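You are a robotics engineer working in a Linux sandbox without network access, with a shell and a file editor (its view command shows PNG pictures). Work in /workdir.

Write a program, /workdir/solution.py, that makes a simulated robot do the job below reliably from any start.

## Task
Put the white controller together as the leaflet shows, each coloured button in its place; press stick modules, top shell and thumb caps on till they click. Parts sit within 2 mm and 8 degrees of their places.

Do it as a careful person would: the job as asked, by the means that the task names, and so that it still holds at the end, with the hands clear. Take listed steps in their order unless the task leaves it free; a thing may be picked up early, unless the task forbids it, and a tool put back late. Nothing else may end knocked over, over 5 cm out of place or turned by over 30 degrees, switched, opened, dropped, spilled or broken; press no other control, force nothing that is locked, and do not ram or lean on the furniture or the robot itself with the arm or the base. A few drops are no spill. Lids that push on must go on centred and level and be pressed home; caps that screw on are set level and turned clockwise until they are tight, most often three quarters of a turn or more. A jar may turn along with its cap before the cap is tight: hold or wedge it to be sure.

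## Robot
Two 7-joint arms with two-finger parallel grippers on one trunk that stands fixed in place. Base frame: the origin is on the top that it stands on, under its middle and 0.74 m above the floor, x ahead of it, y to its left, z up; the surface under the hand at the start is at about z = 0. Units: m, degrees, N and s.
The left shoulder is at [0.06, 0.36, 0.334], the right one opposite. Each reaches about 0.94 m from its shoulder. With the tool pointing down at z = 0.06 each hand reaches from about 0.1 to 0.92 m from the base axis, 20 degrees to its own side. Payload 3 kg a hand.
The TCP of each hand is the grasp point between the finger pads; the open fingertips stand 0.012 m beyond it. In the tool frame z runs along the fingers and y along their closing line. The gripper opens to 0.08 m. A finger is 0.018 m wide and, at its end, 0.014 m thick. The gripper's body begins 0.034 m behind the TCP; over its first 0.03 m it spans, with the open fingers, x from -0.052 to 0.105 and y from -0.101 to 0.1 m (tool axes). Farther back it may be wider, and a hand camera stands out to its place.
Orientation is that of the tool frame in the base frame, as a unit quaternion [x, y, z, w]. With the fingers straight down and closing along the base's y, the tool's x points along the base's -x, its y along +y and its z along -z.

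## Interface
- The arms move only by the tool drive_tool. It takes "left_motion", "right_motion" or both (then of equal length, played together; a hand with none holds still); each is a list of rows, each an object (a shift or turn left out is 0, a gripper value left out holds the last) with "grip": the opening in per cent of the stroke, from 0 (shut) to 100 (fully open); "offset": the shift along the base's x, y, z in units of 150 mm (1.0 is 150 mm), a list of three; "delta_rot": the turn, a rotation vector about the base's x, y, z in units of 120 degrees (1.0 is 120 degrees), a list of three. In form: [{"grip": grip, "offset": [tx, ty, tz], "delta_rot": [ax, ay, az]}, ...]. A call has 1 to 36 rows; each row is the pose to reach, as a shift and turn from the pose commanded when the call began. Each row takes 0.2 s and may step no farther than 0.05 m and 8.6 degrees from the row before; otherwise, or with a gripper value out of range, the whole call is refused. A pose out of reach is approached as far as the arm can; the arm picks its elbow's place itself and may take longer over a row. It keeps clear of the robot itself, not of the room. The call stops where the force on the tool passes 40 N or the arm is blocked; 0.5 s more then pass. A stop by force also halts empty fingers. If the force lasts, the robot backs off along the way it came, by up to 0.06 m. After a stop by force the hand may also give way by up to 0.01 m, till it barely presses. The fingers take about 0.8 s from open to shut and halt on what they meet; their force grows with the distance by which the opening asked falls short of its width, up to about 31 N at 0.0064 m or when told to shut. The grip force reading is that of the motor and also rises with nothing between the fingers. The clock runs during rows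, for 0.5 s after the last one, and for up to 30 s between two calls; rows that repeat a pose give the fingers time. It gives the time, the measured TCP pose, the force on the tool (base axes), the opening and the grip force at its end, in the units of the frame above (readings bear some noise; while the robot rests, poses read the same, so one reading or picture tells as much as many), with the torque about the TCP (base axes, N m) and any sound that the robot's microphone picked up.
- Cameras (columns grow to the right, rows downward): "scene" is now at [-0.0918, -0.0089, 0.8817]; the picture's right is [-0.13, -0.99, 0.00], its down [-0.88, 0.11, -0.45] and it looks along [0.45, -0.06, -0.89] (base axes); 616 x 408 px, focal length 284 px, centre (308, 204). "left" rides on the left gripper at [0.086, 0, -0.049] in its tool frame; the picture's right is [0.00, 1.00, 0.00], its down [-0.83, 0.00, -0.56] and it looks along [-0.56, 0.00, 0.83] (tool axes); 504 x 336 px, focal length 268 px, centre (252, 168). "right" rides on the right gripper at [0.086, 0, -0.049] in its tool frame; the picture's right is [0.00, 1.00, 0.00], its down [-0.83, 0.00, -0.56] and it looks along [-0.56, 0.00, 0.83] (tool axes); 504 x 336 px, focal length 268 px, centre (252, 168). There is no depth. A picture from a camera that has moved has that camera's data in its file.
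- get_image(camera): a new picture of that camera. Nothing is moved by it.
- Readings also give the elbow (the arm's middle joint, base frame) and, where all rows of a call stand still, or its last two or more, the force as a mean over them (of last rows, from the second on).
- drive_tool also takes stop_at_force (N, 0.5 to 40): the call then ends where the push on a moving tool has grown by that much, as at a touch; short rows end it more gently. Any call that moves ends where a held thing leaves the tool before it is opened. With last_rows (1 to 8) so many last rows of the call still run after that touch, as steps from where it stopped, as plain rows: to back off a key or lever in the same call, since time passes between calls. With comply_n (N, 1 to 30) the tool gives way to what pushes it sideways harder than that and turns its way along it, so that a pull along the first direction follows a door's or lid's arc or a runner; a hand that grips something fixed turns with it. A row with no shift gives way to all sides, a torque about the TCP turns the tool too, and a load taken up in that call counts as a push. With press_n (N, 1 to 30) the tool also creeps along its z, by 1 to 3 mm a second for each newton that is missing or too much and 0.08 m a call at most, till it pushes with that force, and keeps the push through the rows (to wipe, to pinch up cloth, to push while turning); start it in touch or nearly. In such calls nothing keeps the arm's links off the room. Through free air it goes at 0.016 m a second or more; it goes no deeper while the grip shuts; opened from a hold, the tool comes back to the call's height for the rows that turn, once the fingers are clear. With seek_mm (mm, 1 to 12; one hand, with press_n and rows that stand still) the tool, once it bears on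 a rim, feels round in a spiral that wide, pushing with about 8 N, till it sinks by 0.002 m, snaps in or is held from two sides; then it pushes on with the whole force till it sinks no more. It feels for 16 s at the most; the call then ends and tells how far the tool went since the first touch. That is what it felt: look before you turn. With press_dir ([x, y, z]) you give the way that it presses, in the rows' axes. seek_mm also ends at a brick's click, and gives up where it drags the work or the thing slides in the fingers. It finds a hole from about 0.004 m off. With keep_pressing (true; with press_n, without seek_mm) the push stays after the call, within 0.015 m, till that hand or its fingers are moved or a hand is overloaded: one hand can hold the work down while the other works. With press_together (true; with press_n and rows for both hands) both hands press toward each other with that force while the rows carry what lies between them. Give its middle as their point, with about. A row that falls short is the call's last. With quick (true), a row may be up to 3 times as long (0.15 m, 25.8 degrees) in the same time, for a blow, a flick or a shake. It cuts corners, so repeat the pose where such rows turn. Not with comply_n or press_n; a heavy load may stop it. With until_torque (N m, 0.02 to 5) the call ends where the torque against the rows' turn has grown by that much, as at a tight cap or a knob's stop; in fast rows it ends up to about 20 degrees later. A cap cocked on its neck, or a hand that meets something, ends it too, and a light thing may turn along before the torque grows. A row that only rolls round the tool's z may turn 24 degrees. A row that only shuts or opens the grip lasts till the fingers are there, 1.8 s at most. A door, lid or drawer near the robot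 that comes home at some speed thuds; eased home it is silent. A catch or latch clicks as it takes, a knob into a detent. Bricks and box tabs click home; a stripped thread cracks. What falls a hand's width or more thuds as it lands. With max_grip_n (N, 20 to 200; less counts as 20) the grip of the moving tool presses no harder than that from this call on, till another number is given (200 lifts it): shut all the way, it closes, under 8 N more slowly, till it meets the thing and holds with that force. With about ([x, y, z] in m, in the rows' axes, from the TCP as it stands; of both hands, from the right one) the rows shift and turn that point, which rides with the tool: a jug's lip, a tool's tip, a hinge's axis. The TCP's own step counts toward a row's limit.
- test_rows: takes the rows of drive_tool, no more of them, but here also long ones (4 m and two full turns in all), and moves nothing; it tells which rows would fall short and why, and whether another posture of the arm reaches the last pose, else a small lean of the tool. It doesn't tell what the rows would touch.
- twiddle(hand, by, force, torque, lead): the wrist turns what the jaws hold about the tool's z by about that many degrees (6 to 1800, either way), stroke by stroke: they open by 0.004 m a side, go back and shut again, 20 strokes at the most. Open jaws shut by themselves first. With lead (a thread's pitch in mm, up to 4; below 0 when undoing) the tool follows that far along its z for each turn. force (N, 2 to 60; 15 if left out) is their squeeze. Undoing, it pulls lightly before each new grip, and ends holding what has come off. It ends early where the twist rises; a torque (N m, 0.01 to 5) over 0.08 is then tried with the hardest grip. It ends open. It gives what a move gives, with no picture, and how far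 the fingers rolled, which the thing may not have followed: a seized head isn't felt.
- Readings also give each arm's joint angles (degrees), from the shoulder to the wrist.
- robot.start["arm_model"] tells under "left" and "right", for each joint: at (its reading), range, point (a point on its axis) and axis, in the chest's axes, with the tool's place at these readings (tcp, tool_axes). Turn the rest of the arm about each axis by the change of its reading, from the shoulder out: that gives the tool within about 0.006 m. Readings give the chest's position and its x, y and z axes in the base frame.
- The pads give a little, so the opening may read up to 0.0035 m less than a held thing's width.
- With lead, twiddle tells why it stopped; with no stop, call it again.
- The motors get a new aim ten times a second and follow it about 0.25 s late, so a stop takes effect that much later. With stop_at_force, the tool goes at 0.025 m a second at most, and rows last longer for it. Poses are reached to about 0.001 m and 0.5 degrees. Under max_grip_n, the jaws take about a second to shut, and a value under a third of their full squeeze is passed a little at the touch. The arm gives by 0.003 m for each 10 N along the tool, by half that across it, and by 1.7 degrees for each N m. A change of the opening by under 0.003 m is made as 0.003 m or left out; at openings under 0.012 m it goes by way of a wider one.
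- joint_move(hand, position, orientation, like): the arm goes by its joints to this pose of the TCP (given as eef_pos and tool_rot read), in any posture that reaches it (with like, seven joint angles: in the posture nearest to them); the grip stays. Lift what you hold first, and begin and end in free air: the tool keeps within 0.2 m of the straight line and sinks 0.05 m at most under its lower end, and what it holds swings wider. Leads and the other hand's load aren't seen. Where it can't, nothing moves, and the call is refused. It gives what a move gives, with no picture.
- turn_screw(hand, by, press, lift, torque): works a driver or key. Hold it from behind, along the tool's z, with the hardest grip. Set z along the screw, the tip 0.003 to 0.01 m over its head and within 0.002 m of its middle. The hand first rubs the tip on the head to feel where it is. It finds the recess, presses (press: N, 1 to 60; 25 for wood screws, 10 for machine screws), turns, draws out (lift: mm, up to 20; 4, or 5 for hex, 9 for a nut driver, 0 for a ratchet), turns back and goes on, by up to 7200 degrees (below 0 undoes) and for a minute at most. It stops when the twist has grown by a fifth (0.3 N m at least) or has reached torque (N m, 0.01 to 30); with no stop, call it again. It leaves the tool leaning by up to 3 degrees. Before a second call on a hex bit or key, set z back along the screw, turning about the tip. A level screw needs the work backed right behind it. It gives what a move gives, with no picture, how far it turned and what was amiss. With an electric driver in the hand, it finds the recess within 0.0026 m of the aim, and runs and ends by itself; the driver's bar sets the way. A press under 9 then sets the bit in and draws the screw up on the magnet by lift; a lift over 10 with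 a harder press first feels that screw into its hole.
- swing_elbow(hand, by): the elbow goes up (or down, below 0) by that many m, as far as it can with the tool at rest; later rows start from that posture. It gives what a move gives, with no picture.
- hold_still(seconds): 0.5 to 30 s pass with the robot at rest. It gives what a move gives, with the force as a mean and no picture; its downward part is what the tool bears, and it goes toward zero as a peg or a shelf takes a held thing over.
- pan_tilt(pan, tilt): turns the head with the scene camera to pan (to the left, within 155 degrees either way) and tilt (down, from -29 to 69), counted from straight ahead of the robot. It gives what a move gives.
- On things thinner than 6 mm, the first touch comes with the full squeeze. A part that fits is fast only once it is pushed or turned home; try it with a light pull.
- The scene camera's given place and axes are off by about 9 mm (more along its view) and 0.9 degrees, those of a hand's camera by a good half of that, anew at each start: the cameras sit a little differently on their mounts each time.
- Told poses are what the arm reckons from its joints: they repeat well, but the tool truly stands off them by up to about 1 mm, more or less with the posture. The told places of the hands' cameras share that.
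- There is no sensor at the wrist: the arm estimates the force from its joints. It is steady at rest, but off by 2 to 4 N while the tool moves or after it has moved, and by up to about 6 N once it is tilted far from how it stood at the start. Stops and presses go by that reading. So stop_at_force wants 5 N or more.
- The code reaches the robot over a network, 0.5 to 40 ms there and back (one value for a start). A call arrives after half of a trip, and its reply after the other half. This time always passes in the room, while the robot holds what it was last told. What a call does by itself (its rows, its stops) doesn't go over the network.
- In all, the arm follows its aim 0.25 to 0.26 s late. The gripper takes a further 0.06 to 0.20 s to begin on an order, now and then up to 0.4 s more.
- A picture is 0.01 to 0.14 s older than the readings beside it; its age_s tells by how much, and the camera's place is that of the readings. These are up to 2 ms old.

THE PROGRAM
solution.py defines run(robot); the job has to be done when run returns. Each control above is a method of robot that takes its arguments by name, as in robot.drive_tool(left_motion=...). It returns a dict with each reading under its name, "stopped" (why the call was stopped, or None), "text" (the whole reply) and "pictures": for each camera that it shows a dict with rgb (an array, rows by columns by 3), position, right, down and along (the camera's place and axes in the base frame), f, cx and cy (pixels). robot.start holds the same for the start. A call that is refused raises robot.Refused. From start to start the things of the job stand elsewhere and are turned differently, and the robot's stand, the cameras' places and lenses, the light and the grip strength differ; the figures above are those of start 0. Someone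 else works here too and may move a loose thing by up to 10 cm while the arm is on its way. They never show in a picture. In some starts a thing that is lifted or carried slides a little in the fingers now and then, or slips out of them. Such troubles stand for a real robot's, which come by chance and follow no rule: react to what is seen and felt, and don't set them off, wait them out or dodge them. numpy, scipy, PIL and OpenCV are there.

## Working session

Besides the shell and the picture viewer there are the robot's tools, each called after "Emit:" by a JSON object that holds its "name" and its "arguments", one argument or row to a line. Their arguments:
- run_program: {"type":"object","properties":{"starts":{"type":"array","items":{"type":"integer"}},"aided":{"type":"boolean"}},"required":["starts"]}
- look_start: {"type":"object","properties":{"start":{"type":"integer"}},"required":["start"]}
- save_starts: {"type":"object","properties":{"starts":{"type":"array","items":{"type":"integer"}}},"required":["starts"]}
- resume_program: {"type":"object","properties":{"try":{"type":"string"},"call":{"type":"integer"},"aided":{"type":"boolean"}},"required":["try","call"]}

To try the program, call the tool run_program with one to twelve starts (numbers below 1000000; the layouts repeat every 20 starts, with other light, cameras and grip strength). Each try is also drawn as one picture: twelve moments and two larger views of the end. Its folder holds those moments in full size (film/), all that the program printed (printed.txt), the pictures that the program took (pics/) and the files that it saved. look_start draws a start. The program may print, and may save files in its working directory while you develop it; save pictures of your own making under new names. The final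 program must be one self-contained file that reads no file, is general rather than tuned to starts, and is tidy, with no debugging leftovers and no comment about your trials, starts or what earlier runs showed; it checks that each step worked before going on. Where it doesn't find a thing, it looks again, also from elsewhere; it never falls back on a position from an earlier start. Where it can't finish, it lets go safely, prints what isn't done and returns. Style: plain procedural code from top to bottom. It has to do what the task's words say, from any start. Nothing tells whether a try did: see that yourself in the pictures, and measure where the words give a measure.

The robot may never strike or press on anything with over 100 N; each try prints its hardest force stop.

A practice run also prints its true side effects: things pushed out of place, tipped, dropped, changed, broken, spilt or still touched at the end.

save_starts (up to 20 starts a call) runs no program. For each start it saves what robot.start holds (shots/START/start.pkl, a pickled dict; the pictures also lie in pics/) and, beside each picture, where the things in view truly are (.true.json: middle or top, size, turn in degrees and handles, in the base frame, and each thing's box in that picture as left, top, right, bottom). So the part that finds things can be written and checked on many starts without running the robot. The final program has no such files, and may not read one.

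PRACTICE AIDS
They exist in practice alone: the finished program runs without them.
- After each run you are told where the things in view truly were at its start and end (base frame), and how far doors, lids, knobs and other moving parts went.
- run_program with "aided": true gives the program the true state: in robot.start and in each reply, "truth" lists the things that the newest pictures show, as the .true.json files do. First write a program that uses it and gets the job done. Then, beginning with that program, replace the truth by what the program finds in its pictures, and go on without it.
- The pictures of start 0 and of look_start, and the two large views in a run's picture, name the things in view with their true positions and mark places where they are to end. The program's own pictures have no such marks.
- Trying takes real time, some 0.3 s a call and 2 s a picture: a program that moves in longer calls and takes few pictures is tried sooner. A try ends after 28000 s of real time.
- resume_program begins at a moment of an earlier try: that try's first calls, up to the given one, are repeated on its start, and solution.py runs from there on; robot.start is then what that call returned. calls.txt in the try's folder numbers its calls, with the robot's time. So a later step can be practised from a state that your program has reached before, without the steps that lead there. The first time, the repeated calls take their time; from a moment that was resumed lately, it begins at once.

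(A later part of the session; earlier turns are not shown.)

View /workdir/runs/002_start1/pics/000_scene.png

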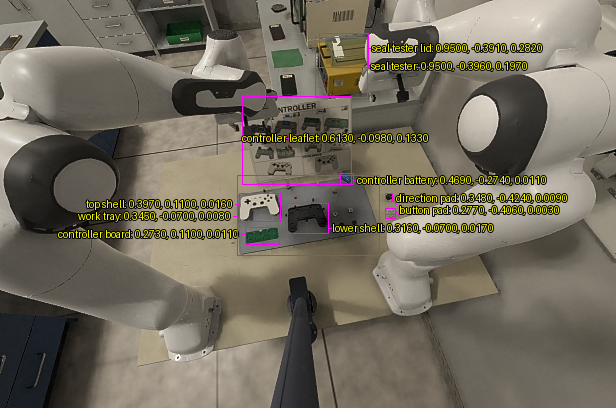

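```bash
cd /workdir; mkdir -p tmp; python3 -c "
import pickle, json, cv2, numpy as np
ims=[]
for s in range(20):
    d=pickle.load(open(f'shots/{s}/start.pkl','rb'))
    T={}
    print('---',s, d['left_eef_pos'], d['right_eef_pos'], d['head pan, tilt'], d['pictures']['scene']['position'], d['pictures']['scene']['f'], d['pictures']['left']['f'], d['pictures']['right']['f'], d['pictures']['left']['rgb'].shape)
    j=json.load(open(f'shots/{s}/pics/000_scene.true.json'))
    for t in j['things']:
        if 'size' in t and t['centre'][0]<0.8: print('  ',t['name'],t['centre'],t['size'],t['yaw'],t['tilt'],t['foot_top_z'])
"
```

```text
--- 0 [0.5869, 0.2915, 0.2941] [0.5713, -0.1126, 0.3474] [-7.4, 63.1] [-0.0918 -0.0089  0.8817] 284.2 268.2 268.2 (336, 504, 3)
   rumble motor [0.468, 0.047, 0.019] [0.02, 0.02, 0.024] 63.0 0 [0.007, 0.031]
   rumble motor [0.399, -0.095, 0.019] [0.02, 0.02, 0.024] -167.0 0 [0.007, 0.031]
   controller battery [0.454, -0.05, 0.011] [0.046, 0.03, 0.008] -166.0 0 [0.007, 0.015]
   controller board [0.272, 0.227, 0.011] [0.126, 0.046, 0.007] 129.0 0 [0.007, 0.014]
   button pad [0.482, -0.224, 0.009] [0.04, 0.04, 0.006] -94.0 16 [-0.001, 0.018]
   direction pad [0.196, -0.236, 0.009] [0.024, 0.024, 0.018] -86.0 0 [0.0, 0.019]
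   stick module [0.3, -0.138, 0.015] [0.016, 0.016, 0.022] -66.0 90 [0.007, 0.023]
   top shell [0.398, 0.21, 0.016] [0.158, 0.103, 0.019] -90.0 0 [0.007, 0.026]
   controller leaflet [0.614, 0.052, 0.133] [0.42, 0.193, 0.265] -87.0 0 [0.0, 0.265]
   work tray [0.345, 0.03, 0.008] [0.54, 0.26, 0.015] -90.0 0 [0.0, 0.015]
   lower shell [0.316, 0.03, 0.017] [0.158, 0.103, 0.02] -90.0 0 [0.007, 0.027]
--- 1 [0.5552, 0.0715, 0.2932] [0.5561, -0.3927, 0.3367] [-9.7, 62.2] [-0.091  -0.0118  0.8827] 241.1 268.2 268.2 (336, 504, 3)
   controller battery [0.469, -0.274, 0.011] [0.046, 0.03, 0.008] 41.0 0 [0.007, 0.015]
   controller board [0.273, 0.11, 0.011] [0.126, 0.046, 0.007] -90.0 0 [0.007, 0.014]
   button pad [0.277, -0.406, 0.003] [0.04, 0.04, 0.006] -101.0 0 [0.0, 0.007]
   direction pad [0.348, -0.424, 0.009] [0.024, 0.024, 0.018] -78.0 0 [0.0, 0.019]
   top shell [0.397, 0.11, 0.016] [0.158, 0.103, 0.019] -90.0 0 [0.007, 0.026]
   controller leaflet [0.613, -0.098, 0.133] [0.42, 0.193, 0.265] -90.0 0 [0.0, 0.265]
   work tray [0.345, -0.07, 0.008] [0.54, 0.26, 0.015] -90.0 0 [0.0, 0.015]
   lower shell [0.316, -0.07, 0.017] [0.158, 0.103, 0.02] -90.0 0 [0.007, 0.027]
--- 2 [0.6161, 0.1922, 0.2789] [0.476, -0.2069, 0.325] [8.1, 62.8] [-0.0915  0.0097  0.8819] 299.7 268.2 268.2 (336, 504, 3)
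   rumble motor [0.45, -0.109, 0.019] [0.02, 0.02, 0.024] -173.0 0 [0.007, 0.031]
   rumble motor [0.44, -0.036, 0.019] [0.02, 0.02, 0.024] -70.0 0 [0.007, 0.031]
   controller battery [0.373, -0.112, 0.011] [0.046, 0.03, 0.008] -90.0 0 [0.007, 0.015]
   controller board [0.273, 0.21, 0.011] [0.126, 0.046, 0.007] -90.0 0 [0.007, 0.014]
   button pad [0.487, -0.226, 0.007] [0.04, 0.04, 0.006] 36.0 15 [-0.003, 0.018]
   yellow button [0.453, 0.049, 0.016] [0.01, 0.01, 0.017] -23.0 0 [0.007, 0.024]
   orange button [0.487, 0.105, 0.009] [0.01, 0.01, 0.017] 52.0 0 [0.0, 0.017]
   teal button [0.483, -0.092, 0.009] [0.01, 0.01, 0.017] 76.0 0 [0.0, 0.017]
   direction pad [0.417, -0.295, 0.009] [0.024, 0.024, 0.018] 23.0 0 [0.0, 0.019]
   stick module [0.313, -0.1, 0.018] [0.016, 0.016, 0.022] -90.0 0 [0.007, 0.03]
   stick module [0.313, -0.15, 0.018] [0.016, 0.016, 0.022] -90.0 0 [0.007, 0.03]
   top shell [0.398, 0.21, 0.016] [0.158, 0.103, 0.019] -90.0 0 [0.007, 0.026]
   thumb cap [0.257, -0.1, 0.014] [0.019, 0.019, 0.014] -90.0 0 [0.007, 0.021]
   thumb cap [0.257, -0.15, 0.014] [0.019, 0.019, 0.014] -90.0 0 [0.007, 0.021]
   controller leaflet [0.609, 0.046, 0.133] [0.42, 0.193, 0.265] -90.0 0 [0.0, 0.265]
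--- 3 [0.5203, 0.2061, 0.2914] [0.5356, -0.1817, 0.3495] [3.0, 60.2] [-0.0865  0.0039  0.8837] 284.7 268.2 268.2 (336, 504, 3)
   rumble motor [0.454, 0.008, 0.019] [0.02, 0.02, 0.024] -156.0 0 [0.007, 0.031]
   rumble motor [0.401, 0.06, 0.019] [0.02, 0.02, 0.024] 18.0 0 [0.007, 0.031]
   controller battery [0.39, -0.149, 0.011] [0.046, 0.03, 0.008] 25.0 0 [0.007, 0.015]
   controller board [0.295, 0.221, 0.011] [0.126, 0.046, 0.007] -78.0 0 [0.007, 0.014]
   button pad [0.281, -0.248, 0.008] [0.04, 0.04, 0.006] -35.0 16 [-0.003, 0.019]
   teal button [0.463, 0.084, 0.016] [0.01, 0.01, 0.017] 140.0 0 [0.007, 0.024]
   direction pad [0.457, -0.272, 0.009] [0.024, 0.024, 0.018] 82.0 0 [0.0, 0.019]
   top shell [0.397, 0.21, 0.016] [0.158, 0.103, 0.019] -90.0 0 [0.007, 0.026]
   controller leaflet [0.599, 0.066, 0.133] [0.42, 0.193, 0.265] -92.0 0 [0.0, 0.265]
   work tray [0.345, 0.03, 0.008] [0.54, 0.26, 0.015] -90.0 0 [0.0, 0.015]
   lower shell [0.316, 0.03, 0.017] [0.158, 0.103, 0.02] -90.0 0 [0.007, 0.027]
--- 4 [0.5682, 0.2088, 0.3143] [0.5782, -0.2476, 0.3089] [-5.6, 64.3] [-0.0932 -0.0065  0.8803] 279.2 268.2 268.2 (336, 504, 3)
   rumble motor [0.499, -0.018, 0.01] [0.02, 0.02, 0.024] -98.0 90 [-0.004, 0.024]
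   rumble motor [0.439, -0.007, 0.019] [0.02, 0.02, 0.024] -163.0 0 [0.007, 0.031]
   controller battery [0.393, -0.096, 0.011] [0.046, 0.03, 0.008] -36.0 0 [0.007, 0.015]
   controller board [0.259, 0.149, 0.011] [0.126, 0.046, 0.007] -3.0 0 [0.007, 0.014]
   button pad [0.362, -0.225, 0.01] [0.04, 0.04, 0.006] 28.0 0 [0.007, 0.014]
   direction pad [0.485, -0.192, 0.013] [0.024, 0.024, 0.018] 178.0 25 [-0.001, 0.026]
   top shell [0.398, 0.21, 0.016] [0.158, 0.103, 0.019] -90.0 0 [0.007, 0.026]
   controller leaflet [0.608, 0.016, 0.133] [0.42, 0.193, 0.265] -90.0 0 [0.0, 0.265]
   work tray [0.345, 0.03, 0.008] [0.54, 0.26, 0.015] -90.0 0 [0.0, 0.015]
   lower shell [0.316, 0.03, 0.017] [0.158, 0.103, 0.02] -90.0 0 [0.007, 0.027]
--- 5 [0.471, 0.2795, 0.3271] [0.5063, -0.2329, 0.2565] [-0.2, 62.0] [-8.97e-02 -3.00e-04  8.83e-01] 257.8 268.2 268.2 (336, 504, 3)
   rumble motor [0.488, -0.027, 0.012] [0.02, 0.02, 0.024] -112.0 0 [0.0, 0.024]
   rumble motor [0.473, 0.055, 0.019] [0.02, 0.02, 0.024] -139.0 0 [0.007, 0.031]
   controller battery [0.373, -0.112, 0.011] [0.046, 0.03, 0.008] -90.0 0 [0.007, 0.015]
   controller board [0.273, 0.21, 0.011] [0.126, 0.046, 0.007] -90.0 0 [0.007, 0.014]
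   button pad [0.279, -0.212, 0.01] [0.04, 0.04, 0.006] 123.0 0 [0.007, 0.014]
   purple button [0.437, 0.007, 0.016] [0.01, 0.01, 0.017] -88.0 0 [0.007, 0.024]
   orange button [0.457, -0.123, 0.016] [0.01, 0.01, 0.017] -78.0 0 [0.007, 0.024]
   direction pad [0.3, -0.321, 0.009] [0.024, 0.024, 0.018] -3.0 0 [0.0, 0.019]
   top shell [0.398, 0.21, 0.016] [0.158, 0.103, 0.019] -90.0 0 [0.007, 0.026]
   controller leaflet [0.618, 0.034, 0.133] [0.42, 0.193, 0.265] -89.0 0 [0.0, 0.265]
   work tray [0.345, 0.03, 0.008] [0.54, 0.26, 0.015] -90.0 0 [0.0, 0.015]
   lower shell [0.316, 0.03, 0.017] [0.158, 0.103, 0.02] -90.0 0 [0.007, 0.027]
--- 6 [0.538, 0.3078, 0.2941] [0.5598, -0.1128, 0.2886] [-3.0, 61.1] [-0.0884 -0.0038  0.8841] 233.0 268.2 268.2 (336, 504, 3)
   rumble motor [0.504, -0.017, 0.01] [0.02, 0.02, 0.024] -94.0 90 [-0.002, 0.022]
   controller battery [0.373, -0.112, 0.011] [0.046, 0.03, 0.008] -90.0 0 [0.007, 0.015]
   controller board [0.273, 0.21, 0.011] [0.126, 0.046, 0.007] -90.0 0 [0.007, 0.014]
   button pad [0.222, -0.289, 0.003] [0.04, 0.04, 0.006] -150.0 0 [0.0, 0.007]
   yellow button [0.489, 0.229, 0.009] [0.01, 0.01, 0.017] -21.0 0 [0.0, 0.017]
   direction pad [0.163, -0.251, 0.009] [0.024, 0.024, 0.018] 176.0 0 [0.0, 0.019]
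   top shell [0.398, 0.21, 0.016] [0.158, 0.103, 0.019] -90.0 0 [0.007, 0.026]
   controller leaflet [0.616, -0.014, 0.133] [0.42, 0.193, 0.265] -91.0 0 [0.0, 0.265]
   work tray [0.345, 0.03, 0.008] [0.54, 0.26, 0.015] -90.0 0 [0.0, 0.015]
   lower shell [0.316, 0.03, 0.017] [0.158, 0.103, 0.02] -90.0 0 [0.007, 0.027]
--- 7 [0.4887, 0.1975, 0.3144] [0.5476, -0.2101, 0.2471] [-0.9, 63.0] [-0.0911 -0.0011  0.8818] 254.1 268.2 268.2 (336, 504, 3)
   rumble motor [0.486, -0.135, 0.012] [0.02, 0.02, 0.024] 176.0 0 [0.0, 0.024]
   controller battery [0.373, -0.112, 0.011] [0.046, 0.03, 0.008] -90.0 0 [0.007, 0.015]
   controller board [0.267, 0.191, 0.011] [0.126, 0.046, 0.007] 52.0 0 [0.007, 0.014]
   button pad [0.399, -0.208, 0.01] [0.04, 0.04, 0.006] -157.0 0 [0.007, 0.014]
   orange button [0.486, -0.049, 0.009] [0.01, 0.01, 0.017] 24.0 0 [0.0, 0.017]
   direction pad [0.308, -0.251, 0.013] [0.024, 0.024, 0.018] 114.0 30 [-0.001, 0.027]
   top shell [0.398, 0.21, 0.016] [0.158, 0.103, 0.019] -90.0 0 [0.007, 0.026]
   controller leaflet [0.615, -0.006, 0.133] [0.42, 0.193, 0.265] -88.0 0 [0.0, 0.265]
   work tray [0.345, 0.03, 0.008] [0.54, 0.26, 0.015] -90.0 0 [0.0, 0.015]
   lower shell [0.316, 0.03, 0.017] [0.158, 0.103, 0.02] -90.0 0 [0.007, 0.027]
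--- 8 [0.5615, 0.2848, 0.2483] [0.5376, -0.1554, 0.305] [-3.6, 61.8] [-0.0895 -0.0045  0.8832] 301.4 268.2 268.2 (336, 504, 3)
   rumble motor [0.417, -0.154, 0.019] [0.02, 0.02, 0.024] 96.0 0 [0.007, 0.031]
   rumble motor [0.395, 0.05, 0.019] [0.02, 0.02, 0.024] 126.0 0 [0.007, 0.031]
   controller battery [0.474, -0.162, 0.011] [0.046, 0.03, 0.008] 50.0 0 [0.007, 0.015]
   controller board [0.273, 0.21, 0.011] [0.126, 0.046, 0.007] -90.0 0 [0.007, 0.014]
   button pad [0.247, -0.239, 0.01] [0.04, 0.04, 0.006] -133.0 0 [0.007, 0.014]
   direction pad [0.499, -0.258, 0.009] [0.024, 0.024, 0.018] -27.0 0 [0.0, 0.019]
   stick module [0.305, -0.087, 0.015] [0.016, 0.016, 0.022] -176.0 90 [0.007, 0.023]
   stick module [0.313, -0.15, 0.018] [0.016, 0.016, 0.022] -90.0 0 [0.007, 0.03]
   top shell [0.407, 0.238, 0.016] [0.158, 0.103, 0.019] 85.0 0 [0.007, 0.026]
   thumb cap [0.257, -0.15, 0.014] [0.019, 0.019, 0.014] -90.0 0 [0.007, 0.021]
   controller leaflet [0.621, 0.056, 0.133] [0.42, 0.193, 0.265] -89.0 0 [0.0, 0.265]
   work tray [0.345, 0.03, 0.008] [0.54, 0.26, 0.015] -90.0 0 [0.0, 0.015]
   lower shell [0.316, 0.03, 0.017] [0.158, 0.103, 0.02] -90.0 0 [0.007, 0.027]
--- 9 [0.4779, 0.349, 0.2726] [0.5566, -0.1642, 0.2603] [-13.5, 64.6] [-0.0952 -0.0155  0.8798] 251.9 268.2 268.2 (336, 504, 3)
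   rumble motor [0.411, 0.103, 0.019] [0.02, 0.02, 0.024] -50.0 0 [0.007, 0.031]
   controller battery [0.373, -0.112, 0.011] [0.046, 0.03, 0.008] -90.0 0 [0.007, 0.015]
   controller board [0.273, 0.21, 0.011] [0.126, 0.046, 0.007] -90.0 0 [0.007, 0.014]
   button pad [0.264, -0.331, 0.003] [0.04, 0.04, 0.006] 14.0 0 [0.0, 0.007]
   purple button [0.489, -0.034, 0.009] [0.01, 0.01, 0.017] -122.0 0 [0.0, 0.017]
   orange button [0.483, -0.162, 0.009] [0.01, 0.01, 0.017] -105.0 0 [0.0, 0.017]
   direction pad [0.385, -0.213, 0.016] [0.024, 0.024, 0.018] -20.0 0 [0.007, 0.026]
   top shell [0.405, 0.213, 0.016] [0.158, 0.103, 0.019] 12.0 0 [0.007, 0.026]
   controller leaflet [0.61, 0.03, 0.133] [0.42, 0.193, 0.265] -90.0 0 [0.0, 0.265]
   work tray [0.345, 0.03, 0.008] [0.54, 0.26, 0.015] -90.0 0 [0.0, 0.015]
   lower shell [0.316, 0.03, 0.017] [0.158, 0.103, 0.02] -90.0 0 [0.007, 0.027]
--- 10 [0.5648, 0.4049, 0.3011] [0.5295, -0.1254, 0.3303] [-3.0, 62.3] [-0.0902 -0.0037  0.8826] 308.8 268.2 268.2 (336, 504, 3)
   rumble motor [0.47, -0.041, 0.019] [0.02, 0.02, 0.024] 1.0 0 [0.007, 0.031]
   rumble motor [0.498, 0.015, 0.01] [0.02, 0.02, 0.024] 88.0 90 [-0.004, 0.024]
   controller battery [0.409, -0.15, 0.011] [0.046, 0.03, 0.008] -118.0 0 [0.007, 0.015]
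   controller board [0.262, 0.212, 0.011] [0.126, 0.046, 0.007] 78.0 0 [0.007, 0.014]
   button pad [0.449, -0.279, 0.003] [0.04, 0.04, 0.006] -110.0 0 [0.0, 0.007]
   teal button [0.472, -0.128, 0.016] [0.01, 0.01, 0.017] -125.0 0 [0.007, 0.024]
   direction pad [0.375, -0.324, 0.009] [0.024, 0.024, 0.018] 89.0 0 [0.0, 0.019]
   stick module [0.313, -0.1, 0.018] [0.016, 0.016, 0.022] -90.0 0 [0.007, 0.03]
   stick module [0.314, -0.138, 0.015] [0.016, 0.016, 0.022] -113.0 90 [0.007, 0.023]
   top shell [0.397, 0.21, 0.016] [0.158, 0.103, 0.019] -90.0 0 [0.007, 0.026]
   thumb cap [0.257, -0.1, 0.014] [0.019, 0.019, 0.014] -90.0 0 [0.007, 0.021]
   thumb cap [0.258, -0.159, 0.014] [0.019, 0.019, 0.014] 56.0 0 [0.007, 0.021]
   controller leaflet [0.621, 0.038, 0.133] [0.42, 0.193, 0.265] -91.0 0 [0.0, 0.265]
   work tray [0.345, 0.03, 0.008] [0.54, 0.26, 0.015] -90.0 0 [0.0, 0.015]
   lower shell [0.316, 0.03, 0.017] [0.158, 0.103, 0.02] -90.0 0 [0.007, 0.027]
--- 11 [0.5807, 0.1867, 0.3257] [0.4996, -0.2215, 0.2465] [-6.6, 65.5] [-0.095  -0.0076  0.8789] 262.3 268.2 268.2 (336, 504, 3)
   rumble motor [0.436, -0.177, 0.012] [0.02, 0.02, 0.024] -115.0 0 [0.0, 0.024]
   rumble motor [0.436, -0.098, 0.012] [0.02, 0.02, 0.024] -29.0 0 [0.0, 0.024]
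   controller battery [0.395, -0.043, 0.011] [0.046, 0.03, 0.008] 16.0 0 [0.007, 0.015]
   controller board [0.225, 0.2, 0.011] [0.126, 0.046, 0.007] 59.0 0 [0.007, 0.014]
   button pad [0.158, -0.276, 0.003] [0.04, 0.04, 0.006] -96.0 0 [0.0, 0.007]
   direction pad [0.384, -0.312, 0.009] [0.024, 0.024, 0.018] 110.0 0 [0.0, 0.019]
   top shell [0.381, 0.205, 0.016] [0.158, 0.103, 0.019] -84.0 0 [0.007, 0.026]
   controller leaflet [0.569, 0.035, 0.133] [0.42, 0.193, 0.265] -89.0 0 [0.0, 0.265]
   work tray [0.295, 0.03, 0.008] [0.54, 0.26, 0.015] -90.0 0 [0.0, 0.015]
   lower shell [0.266, 0.03, 0.017] [0.158, 0.103, 0.02] -90.0 0 [0.007, 0.027]
--- 12 [0.6341, 0.2216, 0.2551] [0.5262, -0.247, 0.3162] [-18.5, 65.2] [-0.0976 -0.021   0.8792] 236.6 268.2 268.2 (336, 504, 3)
   rumble motor [0.47, -0.113, 0.019] [0.02, 0.02, 0.024] 141.0 0 [0.007, 0.031]
   controller battery [0.373, -0.162, 0.011] [0.046, 0.03, 0.008] -90.0 0 [0.007, 0.015]
   controller board [0.273, 0.16, 0.011] [0.126, 0.046, 0.007] -90.0 0 [0.007, 0.014]
   button pad [0.28, -0.364, 0.003] [0.04, 0.04, 0.006] -76.0 0 [0.0, 0.007]
   orange button [0.489, -0.026, 0.009] [0.01, 0.01, 0.017] 91.0 0 [0.0, 0.017]
   direction pad [0.399, -0.324, 0.009] [0.024, 0.024, 0.018] 150.0 0 [0.0, 0.019]
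   top shell [0.38, 0.173, 0.016] [0.158, 0.103, 0.019] 82.0 0 [0.007, 0.026]
   controller leaflet [0.61, -0.02, 0.133] [0.42, 0.193, 0.265] -90.0 0 [0.0, 0.265]
   work tray [0.345, -0.02, 0.008] [0.54, 0.26, 0.015] -90.0 0 [0.0, 0.015]
   lower shell [0.316, -0.02, 0.017] [0.158, 0.103, 0.02] -90.0 0 [0.007, 0.027]
--- 13 [0.6344, 0.2639, 0.2827] [0.6335, -0.2408, 0.2788] [2.9, 62.8] [-0.0908  0.0035  0.8821] 273.0 268.2 268.2 (336, 504, 3)
   rumble motor [0.503, -0.123, 0.01] [0.02, 0.02, 0.024] -93.0 90 [-0.002, 0.022]
   rumble motor [0.439, -0.095, 0.019] [0.02, 0.02, 0.024] -27.0 0 [0.007, 0.031]
   controller battery [0.373, -0.112, 0.011] [0.046, 0.03, 0.008] -90.0 0 [0.007, 0.015]
   controller board [0.255, 0.217, 0.011] [0.126, 0.046, 0.007] -171.0 0 [0.007, 0.014]
   button pad [0.471, -0.231, 0.01] [0.04, 0.04, 0.006] -79.0 0 [0.007, 0.014]
   direction pad [0.343, -0.211, 0.016] [0.024, 0.024, 0.018] 86.0 0 [0.007, 0.026]
   stick module [0.289, -0.093, 0.015] [0.016, 0.016, 0.022] 122.0 90 [0.007, 0.023]
   top shell [0.398, 0.21, 0.016] [0.158, 0.103, 0.019] -90.0 0 [0.007, 0.026]
   controller leaflet [0.621, 0.034, 0.133] [0.42, 0.193, 0.265] -90.0 0 [0.0, 0.265]
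--- 14 [0.586, 0.2993, 0.3365] [0.5371, -0.1684, 0.3277] [4.4, 60.8] [-0.0883  0.0055  0.8845] 260.1 268.2 268.2 (336, 504, 3)
   rumble motor [0.404, 0.04, 0.019] [0.02, 0.02, 0.024] 18.0 0 [0.007, 0.031]
   rumble motor [0.464, -0.149, 0.019] [0.02, 0.02, 0.024] -116.0 0 [0.007, 0.031]
   controller battery [0.402, -0.041, 0.011] [0.046, 0.03, 0.008] -107.0 0 [0.007, 0.015]
   controller board [0.273, 0.21, 0.011] [0.126, 0.046, 0.007] -90.0 0 [0.007, 0.014]
   button pad [0.373, -0.195, 0.01] [0.04, 0.04, 0.006] -90.0 0 [0.007, 0.014]
   orange button [0.486, -0.046, 0.009] [0.01, 0.01, 0.017] -50.0 0 [0.0, 0.017]
   direction pad [0.396, -0.294, 0.009] [0.024, 0.024, 0.018] 32.0 0 [0.0, 0.019]
   top shell [0.397, 0.21, 0.016] [0.158, 0.103, 0.019] -90.0 0 [0.007, 0.026]
   controller leaflet [0.608, 0.003, 0.133] [0.42, 0.193, 0.265] -90.0 0 [0.0, 0.265]
   work tray [0.345, 0.03, 0.008] [0.54, 0.26, 0.015] -90.0 0 [0.0, 0.015]
   lower shell [0.316, 0.03, 0.017] [0.158, 0.103, 0.02] -90.0 0 [0.007, 0.027]
--- 15 [0.5769, 0.292, 0.2859] [0.5037, -0.2128, 0.2548] [0.2, 61.8] [-8.930e-02  2.000e-04  8.832e-01] 287.0 268.2 268.2 (336, 504, 3)
   rumble motor [0.395, 0.025, 0.019] [0.02, 0.02, 0.024] 106.0 0 [0.007, 0.031]
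   rumble motor [0.441, -0.096, 0.019] [0.02, 0.02, 0.024] 33.0 0 [0.007, 0.031]
   controller battery [0.423, 0.082, 0.011] [0.046, 0.03, 0.008] -136.0 0 [0.007, 0.015]
   controller board [0.296, 0.232, 0.011] [0.126, 0.046, 0.007] -81.0 0 [0.007, 0.014]
   button pad [0.236, -0.208, 0.01] [0.04, 0.04, 0.006] 77.0 0 [0.007, 0.014]
   orange button [0.484, 0.015, 0.005] [0.01, 0.01, 0.017] -92.0 90 [-0.002, 0.011]
   teal button [0.421, -0.028, 0.016] [0.01, 0.01, 0.017] 162.0 0 [0.007, 0.024]
   direction pad [0.437, -0.3, 0.009] [0.024, 0.024, 0.018] 66.0 0 [0.0, 0.019]
   stick module [0.328, -0.087, 0.015] [0.016, 0.016, 0.022] 63.0 90 [0.007, 0.023]
   stick module [0.313, -0.15, 0.018] [0.016, 0.016, 0.022] -90.0 0 [0.007, 0.03]
   top shell [0.397, 0.21, 0.016] [0.158, 0.103, 0.019] -90.0 0 [0.007, 0.026]
   controller leaflet [0.614, 0.026, 0.133] [0.42, 0.193, 0.265] -90.0 0 [0.0, 0.265]
   work tray [0.345, 0.03, 0.008] [0.54, 0.26, 0.015] -90.0 0 [0.0, 0.015]
   lower shell [0.316, 0.03, 0.017] [0.158, 0.103, 0.02] -90.0 0 [0.007, 0.027]
--- 16 [0.4678, 0.2704, 0.308] [0.5688, -0.1871, 0.331] [-8.4, 63.9] [-0.093  -0.0099  0.8807] 267.1 268.2 268.2 (336, 504, 3)
   rumble motor [0.491, 0.096, 0.01] [0.02, 0.02, 0.024] -89.0 90 [-0.004, 0.024]
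   rumble motor [0.394, 0.078, 0.019] [0.02, 0.02, 0.024] -74.0 0 [0.007, 0.031]
   controller battery [0.444, -0.039, 0.011] [0.046, 0.03, 0.008] 64.0 0 [0.007, 0.015]
   controller board [0.273, 0.21, 0.011] [0.126, 0.046, 0.007] -90.0 0 [0.007, 0.014]
   button pad [0.477, -0.196, 0.01] [0.04, 0.04, 0.006] -1.0 19 [0.0, 0.019]
   orange button [0.46, 0.045, 0.016] [0.01, 0.01, 0.017] 22.0 0 [0.007, 0.024]
   direction pad [0.442, -0.309, 0.009] [0.024, 0.024, 0.018] 57.0 0 [0.0, 0.019]
   top shell [0.398, 0.21, 0.016] [0.158, 0.103, 0.019] -90.0 0 [0.007, 0.026]
   controller leaflet [0.618, 0.06, 0.133] [0.42, 0.193, 0.265] -88.0 0 [0.0, 0.265]
   work tray [0.345, 0.03, 0.008] [0.54, 0.26, 0.015] -90.0 0 [0.0, 0.015]
   lower shell [0.316, 0.03, 0.017] [0.158, 0.103, 0.02] -90.0 0 [0.007, 0.027]
--- 17 [0.4661, 0.2975, 0.3479] [0.4656, -0.1364, 0.2463] [-10.8, 63.5] [-0.0931 -0.0128  0.8811] 249.5 268.2 268.2 (336, 504, 3)
   rumble motor [0.401, 0.096, 0.019] [0.02, 0.02, 0.024] 156.0 0 [0.007, 0.031]
   rumble motor [0.471, -0.123, 0.019] [0.02, 0.02, 0.024] 59.0 0 [0.007, 0.031]
   controller battery [0.406, -0.128, 0.011] [0.046, 0.03, 0.008] 171.0 0 [0.007, 0.015]
   controller board [0.259, 0.192, 0.011] [0.126, 0.046, 0.007] 23.0 0 [0.007, 0.014]
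   button pad [0.348, -0.282, 0.003] [0.04, 0.04, 0.006] 71.0 0 [0.0, 0.007]
   yellow button [0.429, -0.044, 0.016] [0.01, 0.01, 0.017] 79.0 0 [0.007, 0.024]
   purple button [0.484, -0.045, 0.005] [0.01, 0.01, 0.017] -89.0 90 [-0.002, 0.011]
   orange button [0.443, 0.03, 0.016] [0.01, 0.01, 0.017] -5.0 0 [0.007, 0.024]
   teal button [0.465, -0.018, 0.016] [0.01, 0.01, 0.017] 174.0 0 [0.007, 0.024]
   direction pad [0.448, -0.219, 0.016] [0.024, 0.024, 0.018] -13.0 0 [0.007, 0.026]
   top shell [0.398, 0.21, 0.016] [0.158, 0.103, 0.019] -90.0 0 [0.007, 0.026]
   controller leaflet [0.604, 0.023, 0.133] [0.42, 0.193, 0.265] -88.0 0 [0.0, 0.265]
   work tray [0.345, 0.03, 0.008] [0.54, 0.26, 0.015] -90.0 0 [0.0, 0.015]
   lower shell [0.316, 0.03, 0.017] [0.158, 0.103, 0.02] -90.0 0 [0.007, 0.027]
--- 18 [0.5579, 0.2191, 0.3208] [0.5658, -0.2507, 0.3173] [14.3, 59.4] [-0.0885  0.0183  0.8862] 259.0 268.2 268.2 (336, 504, 3)
   rumble motor [0.412, -0.118, 0.019] [0.02, 0.02, 0.024] 39.0 0 [0.007, 0.031]
   controller battery [0.334, -0.114, 0.011] [0.046, 0.03, 0.008] 164.0 0 [0.007, 0.015]
   controller board [0.233, 0.214, 0.011] [0.126, 0.046, 0.007] 109.0 0 [0.007, 0.014]
   button pad [0.397, -0.23, 0.01] [0.04, 0.04, 0.006] -100.0 0 [0.007, 0.014]
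   direction pad [0.276, -0.244, 0.015] [0.024, 0.024, 0.018] 52.0 28 [-0.001, 0.031]
   top shell [0.347, 0.21, 0.016] [0.158, 0.103, 0.019] -90.0 0 [0.007, 0.026]
   controller leaflet [0.56, 0.03, 0.133] [0.42, 0.193, 0.265] -90.0 0 [0.0, 0.265]
--- 19 [0.5517, 0.3835, 0.2593] [0.6491, -0.1308, 0.3484] [-2.9, 58.2] [-0.0846 -0.0038  0.8879] 250.5 268.2 268.2 (336, 504, 3)
   controller battery [0.407, 0.097, 0.011] [0.046, 0.03, 0.008] 164.0 0 [0.007, 0.015]
   controller board [0.209, 0.186, 0.011] [0.126, 0.046, 0.007] -87.0 0 [0.007, 0.014]
   button pad [0.283, -0.28, 0.003] [0.04, 0.04, 0.006] -17.0 0 [0.0, 0.007]
   direction pad [0.18, -0.196, 0.016] [0.024, 0.024, 0.018] -102.0 0 [0.007, 0.026]
   top shell [0.348, 0.21, 0.016] [0.158, 0.103, 0.019] -90.0 0 [0.007, 0.026]
   controller leaflet [0.567, 0.013, 0.133] [0.42, 0.193, 0.265] -90.0 0 [0.0, 0.265]
```

```bash
cd /workdir; cat > lib0.py <<'EOF'
import numpy as np, pickle
from scipy.spatial.transform import Rotation as Rot
DOWN = np.array([[-1.,0,0],[0,1,0],[0,0,-1]])
class S: pass
st = S()
def init(robot):
    st.r = robot; st.last = robot.start; st.n=0; st.pics=[]
def pose(h):
    return np.array(st.last[h+'_eef_pos'],float), Rot.from_quat(st.last[h+'_tool_rot']).as_matrix()
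def rot(yaw=0, pitch=0):
    return Rot.from_euler('z',yaw,degrees=True).as_matrix() @ Rot.from_euler('y',-pitch,degrees=True).as_matrix() @ DOWN
def goto(h, p, R, grip=None, step=0.04, **kw):
    p0,R0 = pose(h)
    d = np.array(p)-p0; w = Rot.from_matrix(R@R0.T).as_rotvec(degrees=True)
    n = int(max(1,np.ceil(np.linalg.norm(d)/step), np.ceil(np.linalg.norm(w)/8)))
    rows=[]
    for i in range(1,n+1):
        r={'offset':list(d*i/n/0.15),'delta_rot':list(w*i/n/120)}
        if grip is not None: r['grip']=grip
        rows.append(r)
    st.last = st.r.drive_tool(**{h+'_motion':rows}, **kw)
    return st.last
def snap(cam, name):
    o = st.r.get_image(camera=cam)
    p = o['pictures'][cam]
    d = dict(p); d['name']=name; d['truth']=o.get('truth'); d['read']={k:v for k,v in o.items() if k not in('pictures','truth')}
    st.pics.append(d)
    return d
def dump(): pickle.dump(st.pics, open('pics.pkl','wb'))
EOF
cat lib0.py > solution.py; cat >> solution.py <<'EOF'
def run(robot):
    init(robot)
    print([t['name'] for t in robot.start['truth']] if isinstance(robot.start['truth'],list) else robot.start['truth'])
    p,R=pose('left'); o=goto('left',[0.35,0.42,0.35],rot())
    print(o.keys()); print(o['text'])
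    goto('right',[0.40,-0.1,0.35],rot())
    goto('right',[0.42,0.05,0.30],rot(0,29)); snap('right','leaf')
    for z,x in ((0.26,0.52),(0.17,0.475)):
        for y in (0.15,0.05,-0.05):
            goto('right',[x,y,z],rot(0,29)); snap('right','leaf')
    goto('right',[0.40,0.0,0.25],rot(0,0)); snap('right','ov')
    goto('right',[0.30,0.0,0.25],rot(0,-30)); snap('right','ov')
    for x,y in ((0.32,0.03),(0.40,0.21),(0.27,0.21),(0.45,0.03),(0.42,-0.1),(0.29,-0.12),(0.47,-0.22),(0.22,-0.22)):
        goto('right',[x+0.04,y,0.07],rot(0,-25)); snap('right','ov')
    goto('right',[0.30,-0.35,0.3],rot(0,0)); snap('scene','sc')
    dump()
EOF
```

```text
(no output)
```

Emit:
{"name": "run_program", "arguments": {
  "starts": [0],
  "aided": true
}}

```text
start 0: the program ran to its end; ended at 32 s after 38 calls; force stops 0; side effects: none; picture: runs/003_start0/film.png
truly, at the start (base frame, m): rumble motor middle [0.468, 0.047, 0.019], turned 63.0 degrees; rumble motor middle [0.399, -0.095, 0.019], turned -167.0 degrees; controller battery middle [0.454, -0.05, 0.011], turned -166.0 degrees; controller board middle [0.272, 0.227, 0.011], turned 129.0 degrees; button pad middle [0.482, -0.224, 0.009], turned -94.0 degrees; direction pad middle [0.196, -0.236, 0.009], turned -86.0 degrees; stick module middle [0.3, -0.138, 0.015], turned -66.0 degrees; top shell middle [0.398, 0.21, 0.016], turned -90.0 degrees; controller leaflet middle [0.614, 0.052, 0.133], turned -87.0 degrees; seal tester power switch middle [0.855, -0.156, 0.198], turned to -12.0 degrees (shut -12.0, open 12.0); seal tester test button middle [0.9, -0.157, 0.198], slid to -0.0 (shut 0.0, open 0.003); work tray middle [0.345, 0.03, 0.008], turned -90.0 degrees; lower shell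 middle [0.316, 0.03, 0.017], turned -90.0 degrees; phone middle [0.95, 0.0, 0.145], turned 87.0 degrees; seal tester middle [0.95, -0.296, 0.197], turned -180.0 degrees
truly, at the end (base frame, m): rumble motor middle [0.468, 0.047, 0.019], turned 63.0 degrees; rumble motor middle [0.399, -0.095, 0.019], turned -167.0 degrees; controller battery middle [0.454, -0.05, 0.011], turned -166.0 degrees; controller board middle [0.272, 0.227, 0.011], turned 129.0 degrees; button pad middle [0.482, -0.224, 0.009], turned -94.0 degrees; orange button middle [0.456, -0.118, 0.016], turned -125.0 degrees; direction pad middle [0.196, -0.236, 0.009], turned -86.0 degrees; stick module middle [0.323, -0.181, 0.015], turned -135.0 degrees; stick module middle [0.3, -0.138, 0.015], turned -66.0 degrees; top shell middle [0.398, 0.21, 0.016], turned -90.0 degrees; thumb cap middle [0.257, -0.15, 0.014], turned -90.0 degrees
truly, parts that move: seal tester power switch turns from -12 (shut) to 12 (open) degrees: -12 at the start, -12 to -12 on the way, -12 at the end; seal tester test button slides from 0 (shut) to 3 (open) mm: -0 at the start, -0 to -0 on the way, -0 at the end
['rumble motor', 'rumble motor', 'controller battery', 'controller board', 'button pad', 'direction pad', 'stick module', 'top shell', 'controller leaflet', 'seal tester power switch', 'seal tester test button', 'work tray', 'lower shell', 'phone', 'seal tester']
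dict_keys(['stopped', 'text', 't', 'left_eef_pos', 'left_tool_rot', 'left_contact_force', 'left_torque', 'left_finger_gap', 'left_gripper_force', 'left_joint angles', 'left_elbow', 'right_eef_pos', 'right_tool_rot', 'right_contact_force', 'right_torque', 'right_finger_gap', 'right_gripper_force', 'right_joint angles', 'right_elbow', "left joints allow a turn about the tool's z of", 'chest position', 'chest axes', 'head pan, tilt', 'truth', 'pictures'])
t: 2.1
left_eef_pos: [0.3496, 0.4196, 0.3502]
left_tool_rot: [0.001, 1.0, -0.001, 0.001]
left_contact_force: [-0.2, -1.6, -0.9]
left_torque: [0.29, -0.03, -0.05]
left_finger_gap: 0.0799
left_gripper_force: 0.1
left_joint angles: [-3.6, -48.9, -7.0, 157.6, -5.5, 71.1, -6.6]
left_elbow: [-0.125, 0.358, 0.6029]
right_eef_pos: [0.5712, -0.1123, 0.3474]
right_tool_rot: [0.0, 1.0, 0.0, 0.0]
right_contact_force: [1.1, 0.5, -0.9]
right_torque: [-0.12, 0.23, -0.04]
right_finger_gap: 0.0799
right_gripper_force: 0.0
right_joint angles: [21.1, 2.8, 4.8, 112.7, -0.3, 64.5, 26.0]
right_elbow: [0.149, -0.3179, 0.646]
left joints allow a turn about the tool's z of: [250.0, -190.0]
chest position: [-0.0, -0.0, 0.334]
chest axes: [[1.0, 0.0002, 0.0], [-0.0002, 1.0, 0.0], [0.0, 0.0, 1.0]]
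head pan, tilt: [-7.4, 63.1]
```

```bash
cd /workdir; ls -R runs/003_start0 | head -150; cat runs/003_start0/calls.txt | head -20
```

```text
runs/003_start0:
calls.txt
film
film.png
pics
pics.pkl
printed.txt
solution.py

runs/003_start0/film:
00_0s.png
01_5s.png
02_5s.png
03_11s.png
04_16s.png
05_16s.png
06_23s.png
07_23s.png
08_29s.png
09_32s.png
10_32s.png
11_32s.png

runs/003_start0/pics:
000_left.json
000_left.png
000_right.json
000_right.png
000_scene.json
000_scene.png
005_right.json
005_right.png
007_right.json
007_right.png
009_right.json
009_right.png
011_right.json
011_right.png
014_right.json
014_right.png
016_right.json
016_right.png
018_right.json
018_right.png
020_right.json
020_right.png
023_right.json
023_right.png
025_right.json
025_right.png
027_right.json
027_right.png
029_right.json
029_right.png
032_right.json
032_right.png
034_right.json
034_right.png
036_right.json
036_right.png
038_right.json
038_right.png
041_right.json
041_right.png
043_scene.json
043_scene.png
1 2.1 s drive_tool
2 3.7 s drive_tool
3 5.0 s drive_tool
4 5.0 s get_image
5 6.4 s drive_tool
6 6.5 s get_image
7 7.8 s drive_tool
8 7.8 s get_image
9 9.0 s drive_tool
10 9.0 s get_image
11 10.9 s drive_tool
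12 10.9 s get_image
13 12.1 s drive_tool
14 12.2 s get_image
15 13.3 s drive_tool
16 13.3 s get_image
17 14.9 s drive_tool
18 14.9 s get_image
19 16.3 s drive_tool
20 16.3 s get_image
```

View /workdir/runs/003_start0/film.png

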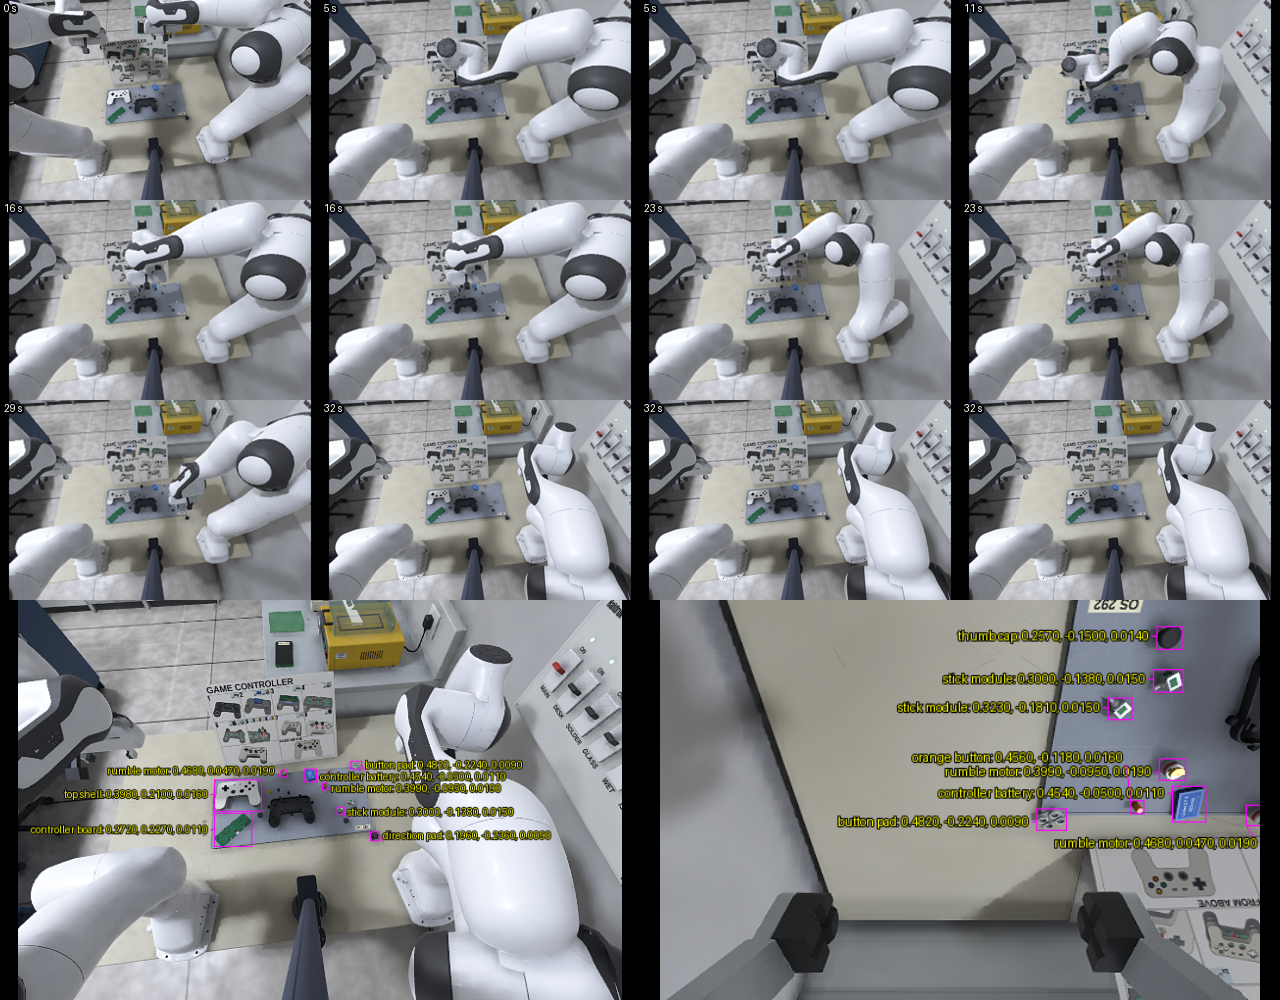

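```bash
cd /workdir; cat > tools.py <<'EOF'
import pickle, cv2, numpy as np, glob, json
def load(run): 
    return pickle.load(open(glob.glob(f'/workdir/runs/{run}*/pics.pkl')[0],'rb'))
def save(name, im): cv2.imwrite('/workdir/tmp/'+name, cv2.cvtColor(np.ascontiguousarray(im), cv2.COLOR_RGB2BGR))
def up(im,k): return cv2.resize(im,None,fx=k,fy=k,interpolation=cv2.INTER_CUBIC)
def grid(ims, n):
    h=max(i.shape[0] for i in ims); w=max(i.shape[1] for i in ims)
    ims=[np.pad(i,((0,h-i.shape[0]),(0,w-i.shape[1]),(0,0))) for i in ims]
    while len(ims)%n: ims.append(np.zeros_like(ims[0]))
    return np.vstack([np.hstack(ims[i:i+n]) for i in range(0,len(ims),n)])
EOF
python3 -c "
from tools import *
P=load('003')
save('a.png',up(P[0]['rgb'][::-1,::-1],3))
save('b.png',grid([up(p['rgb'][::-1,::-1],1.3) for p in P[1:7]],3))
save('c.png',grid([up(p['rgb'][::-1,::-1],1.5) for p in P[7:11]],2))
save('d.png',grid([up(p['rgb'][::-1,::-1],1.5) for p in P[11:17]],2))
"
```

```text
(no output)
```

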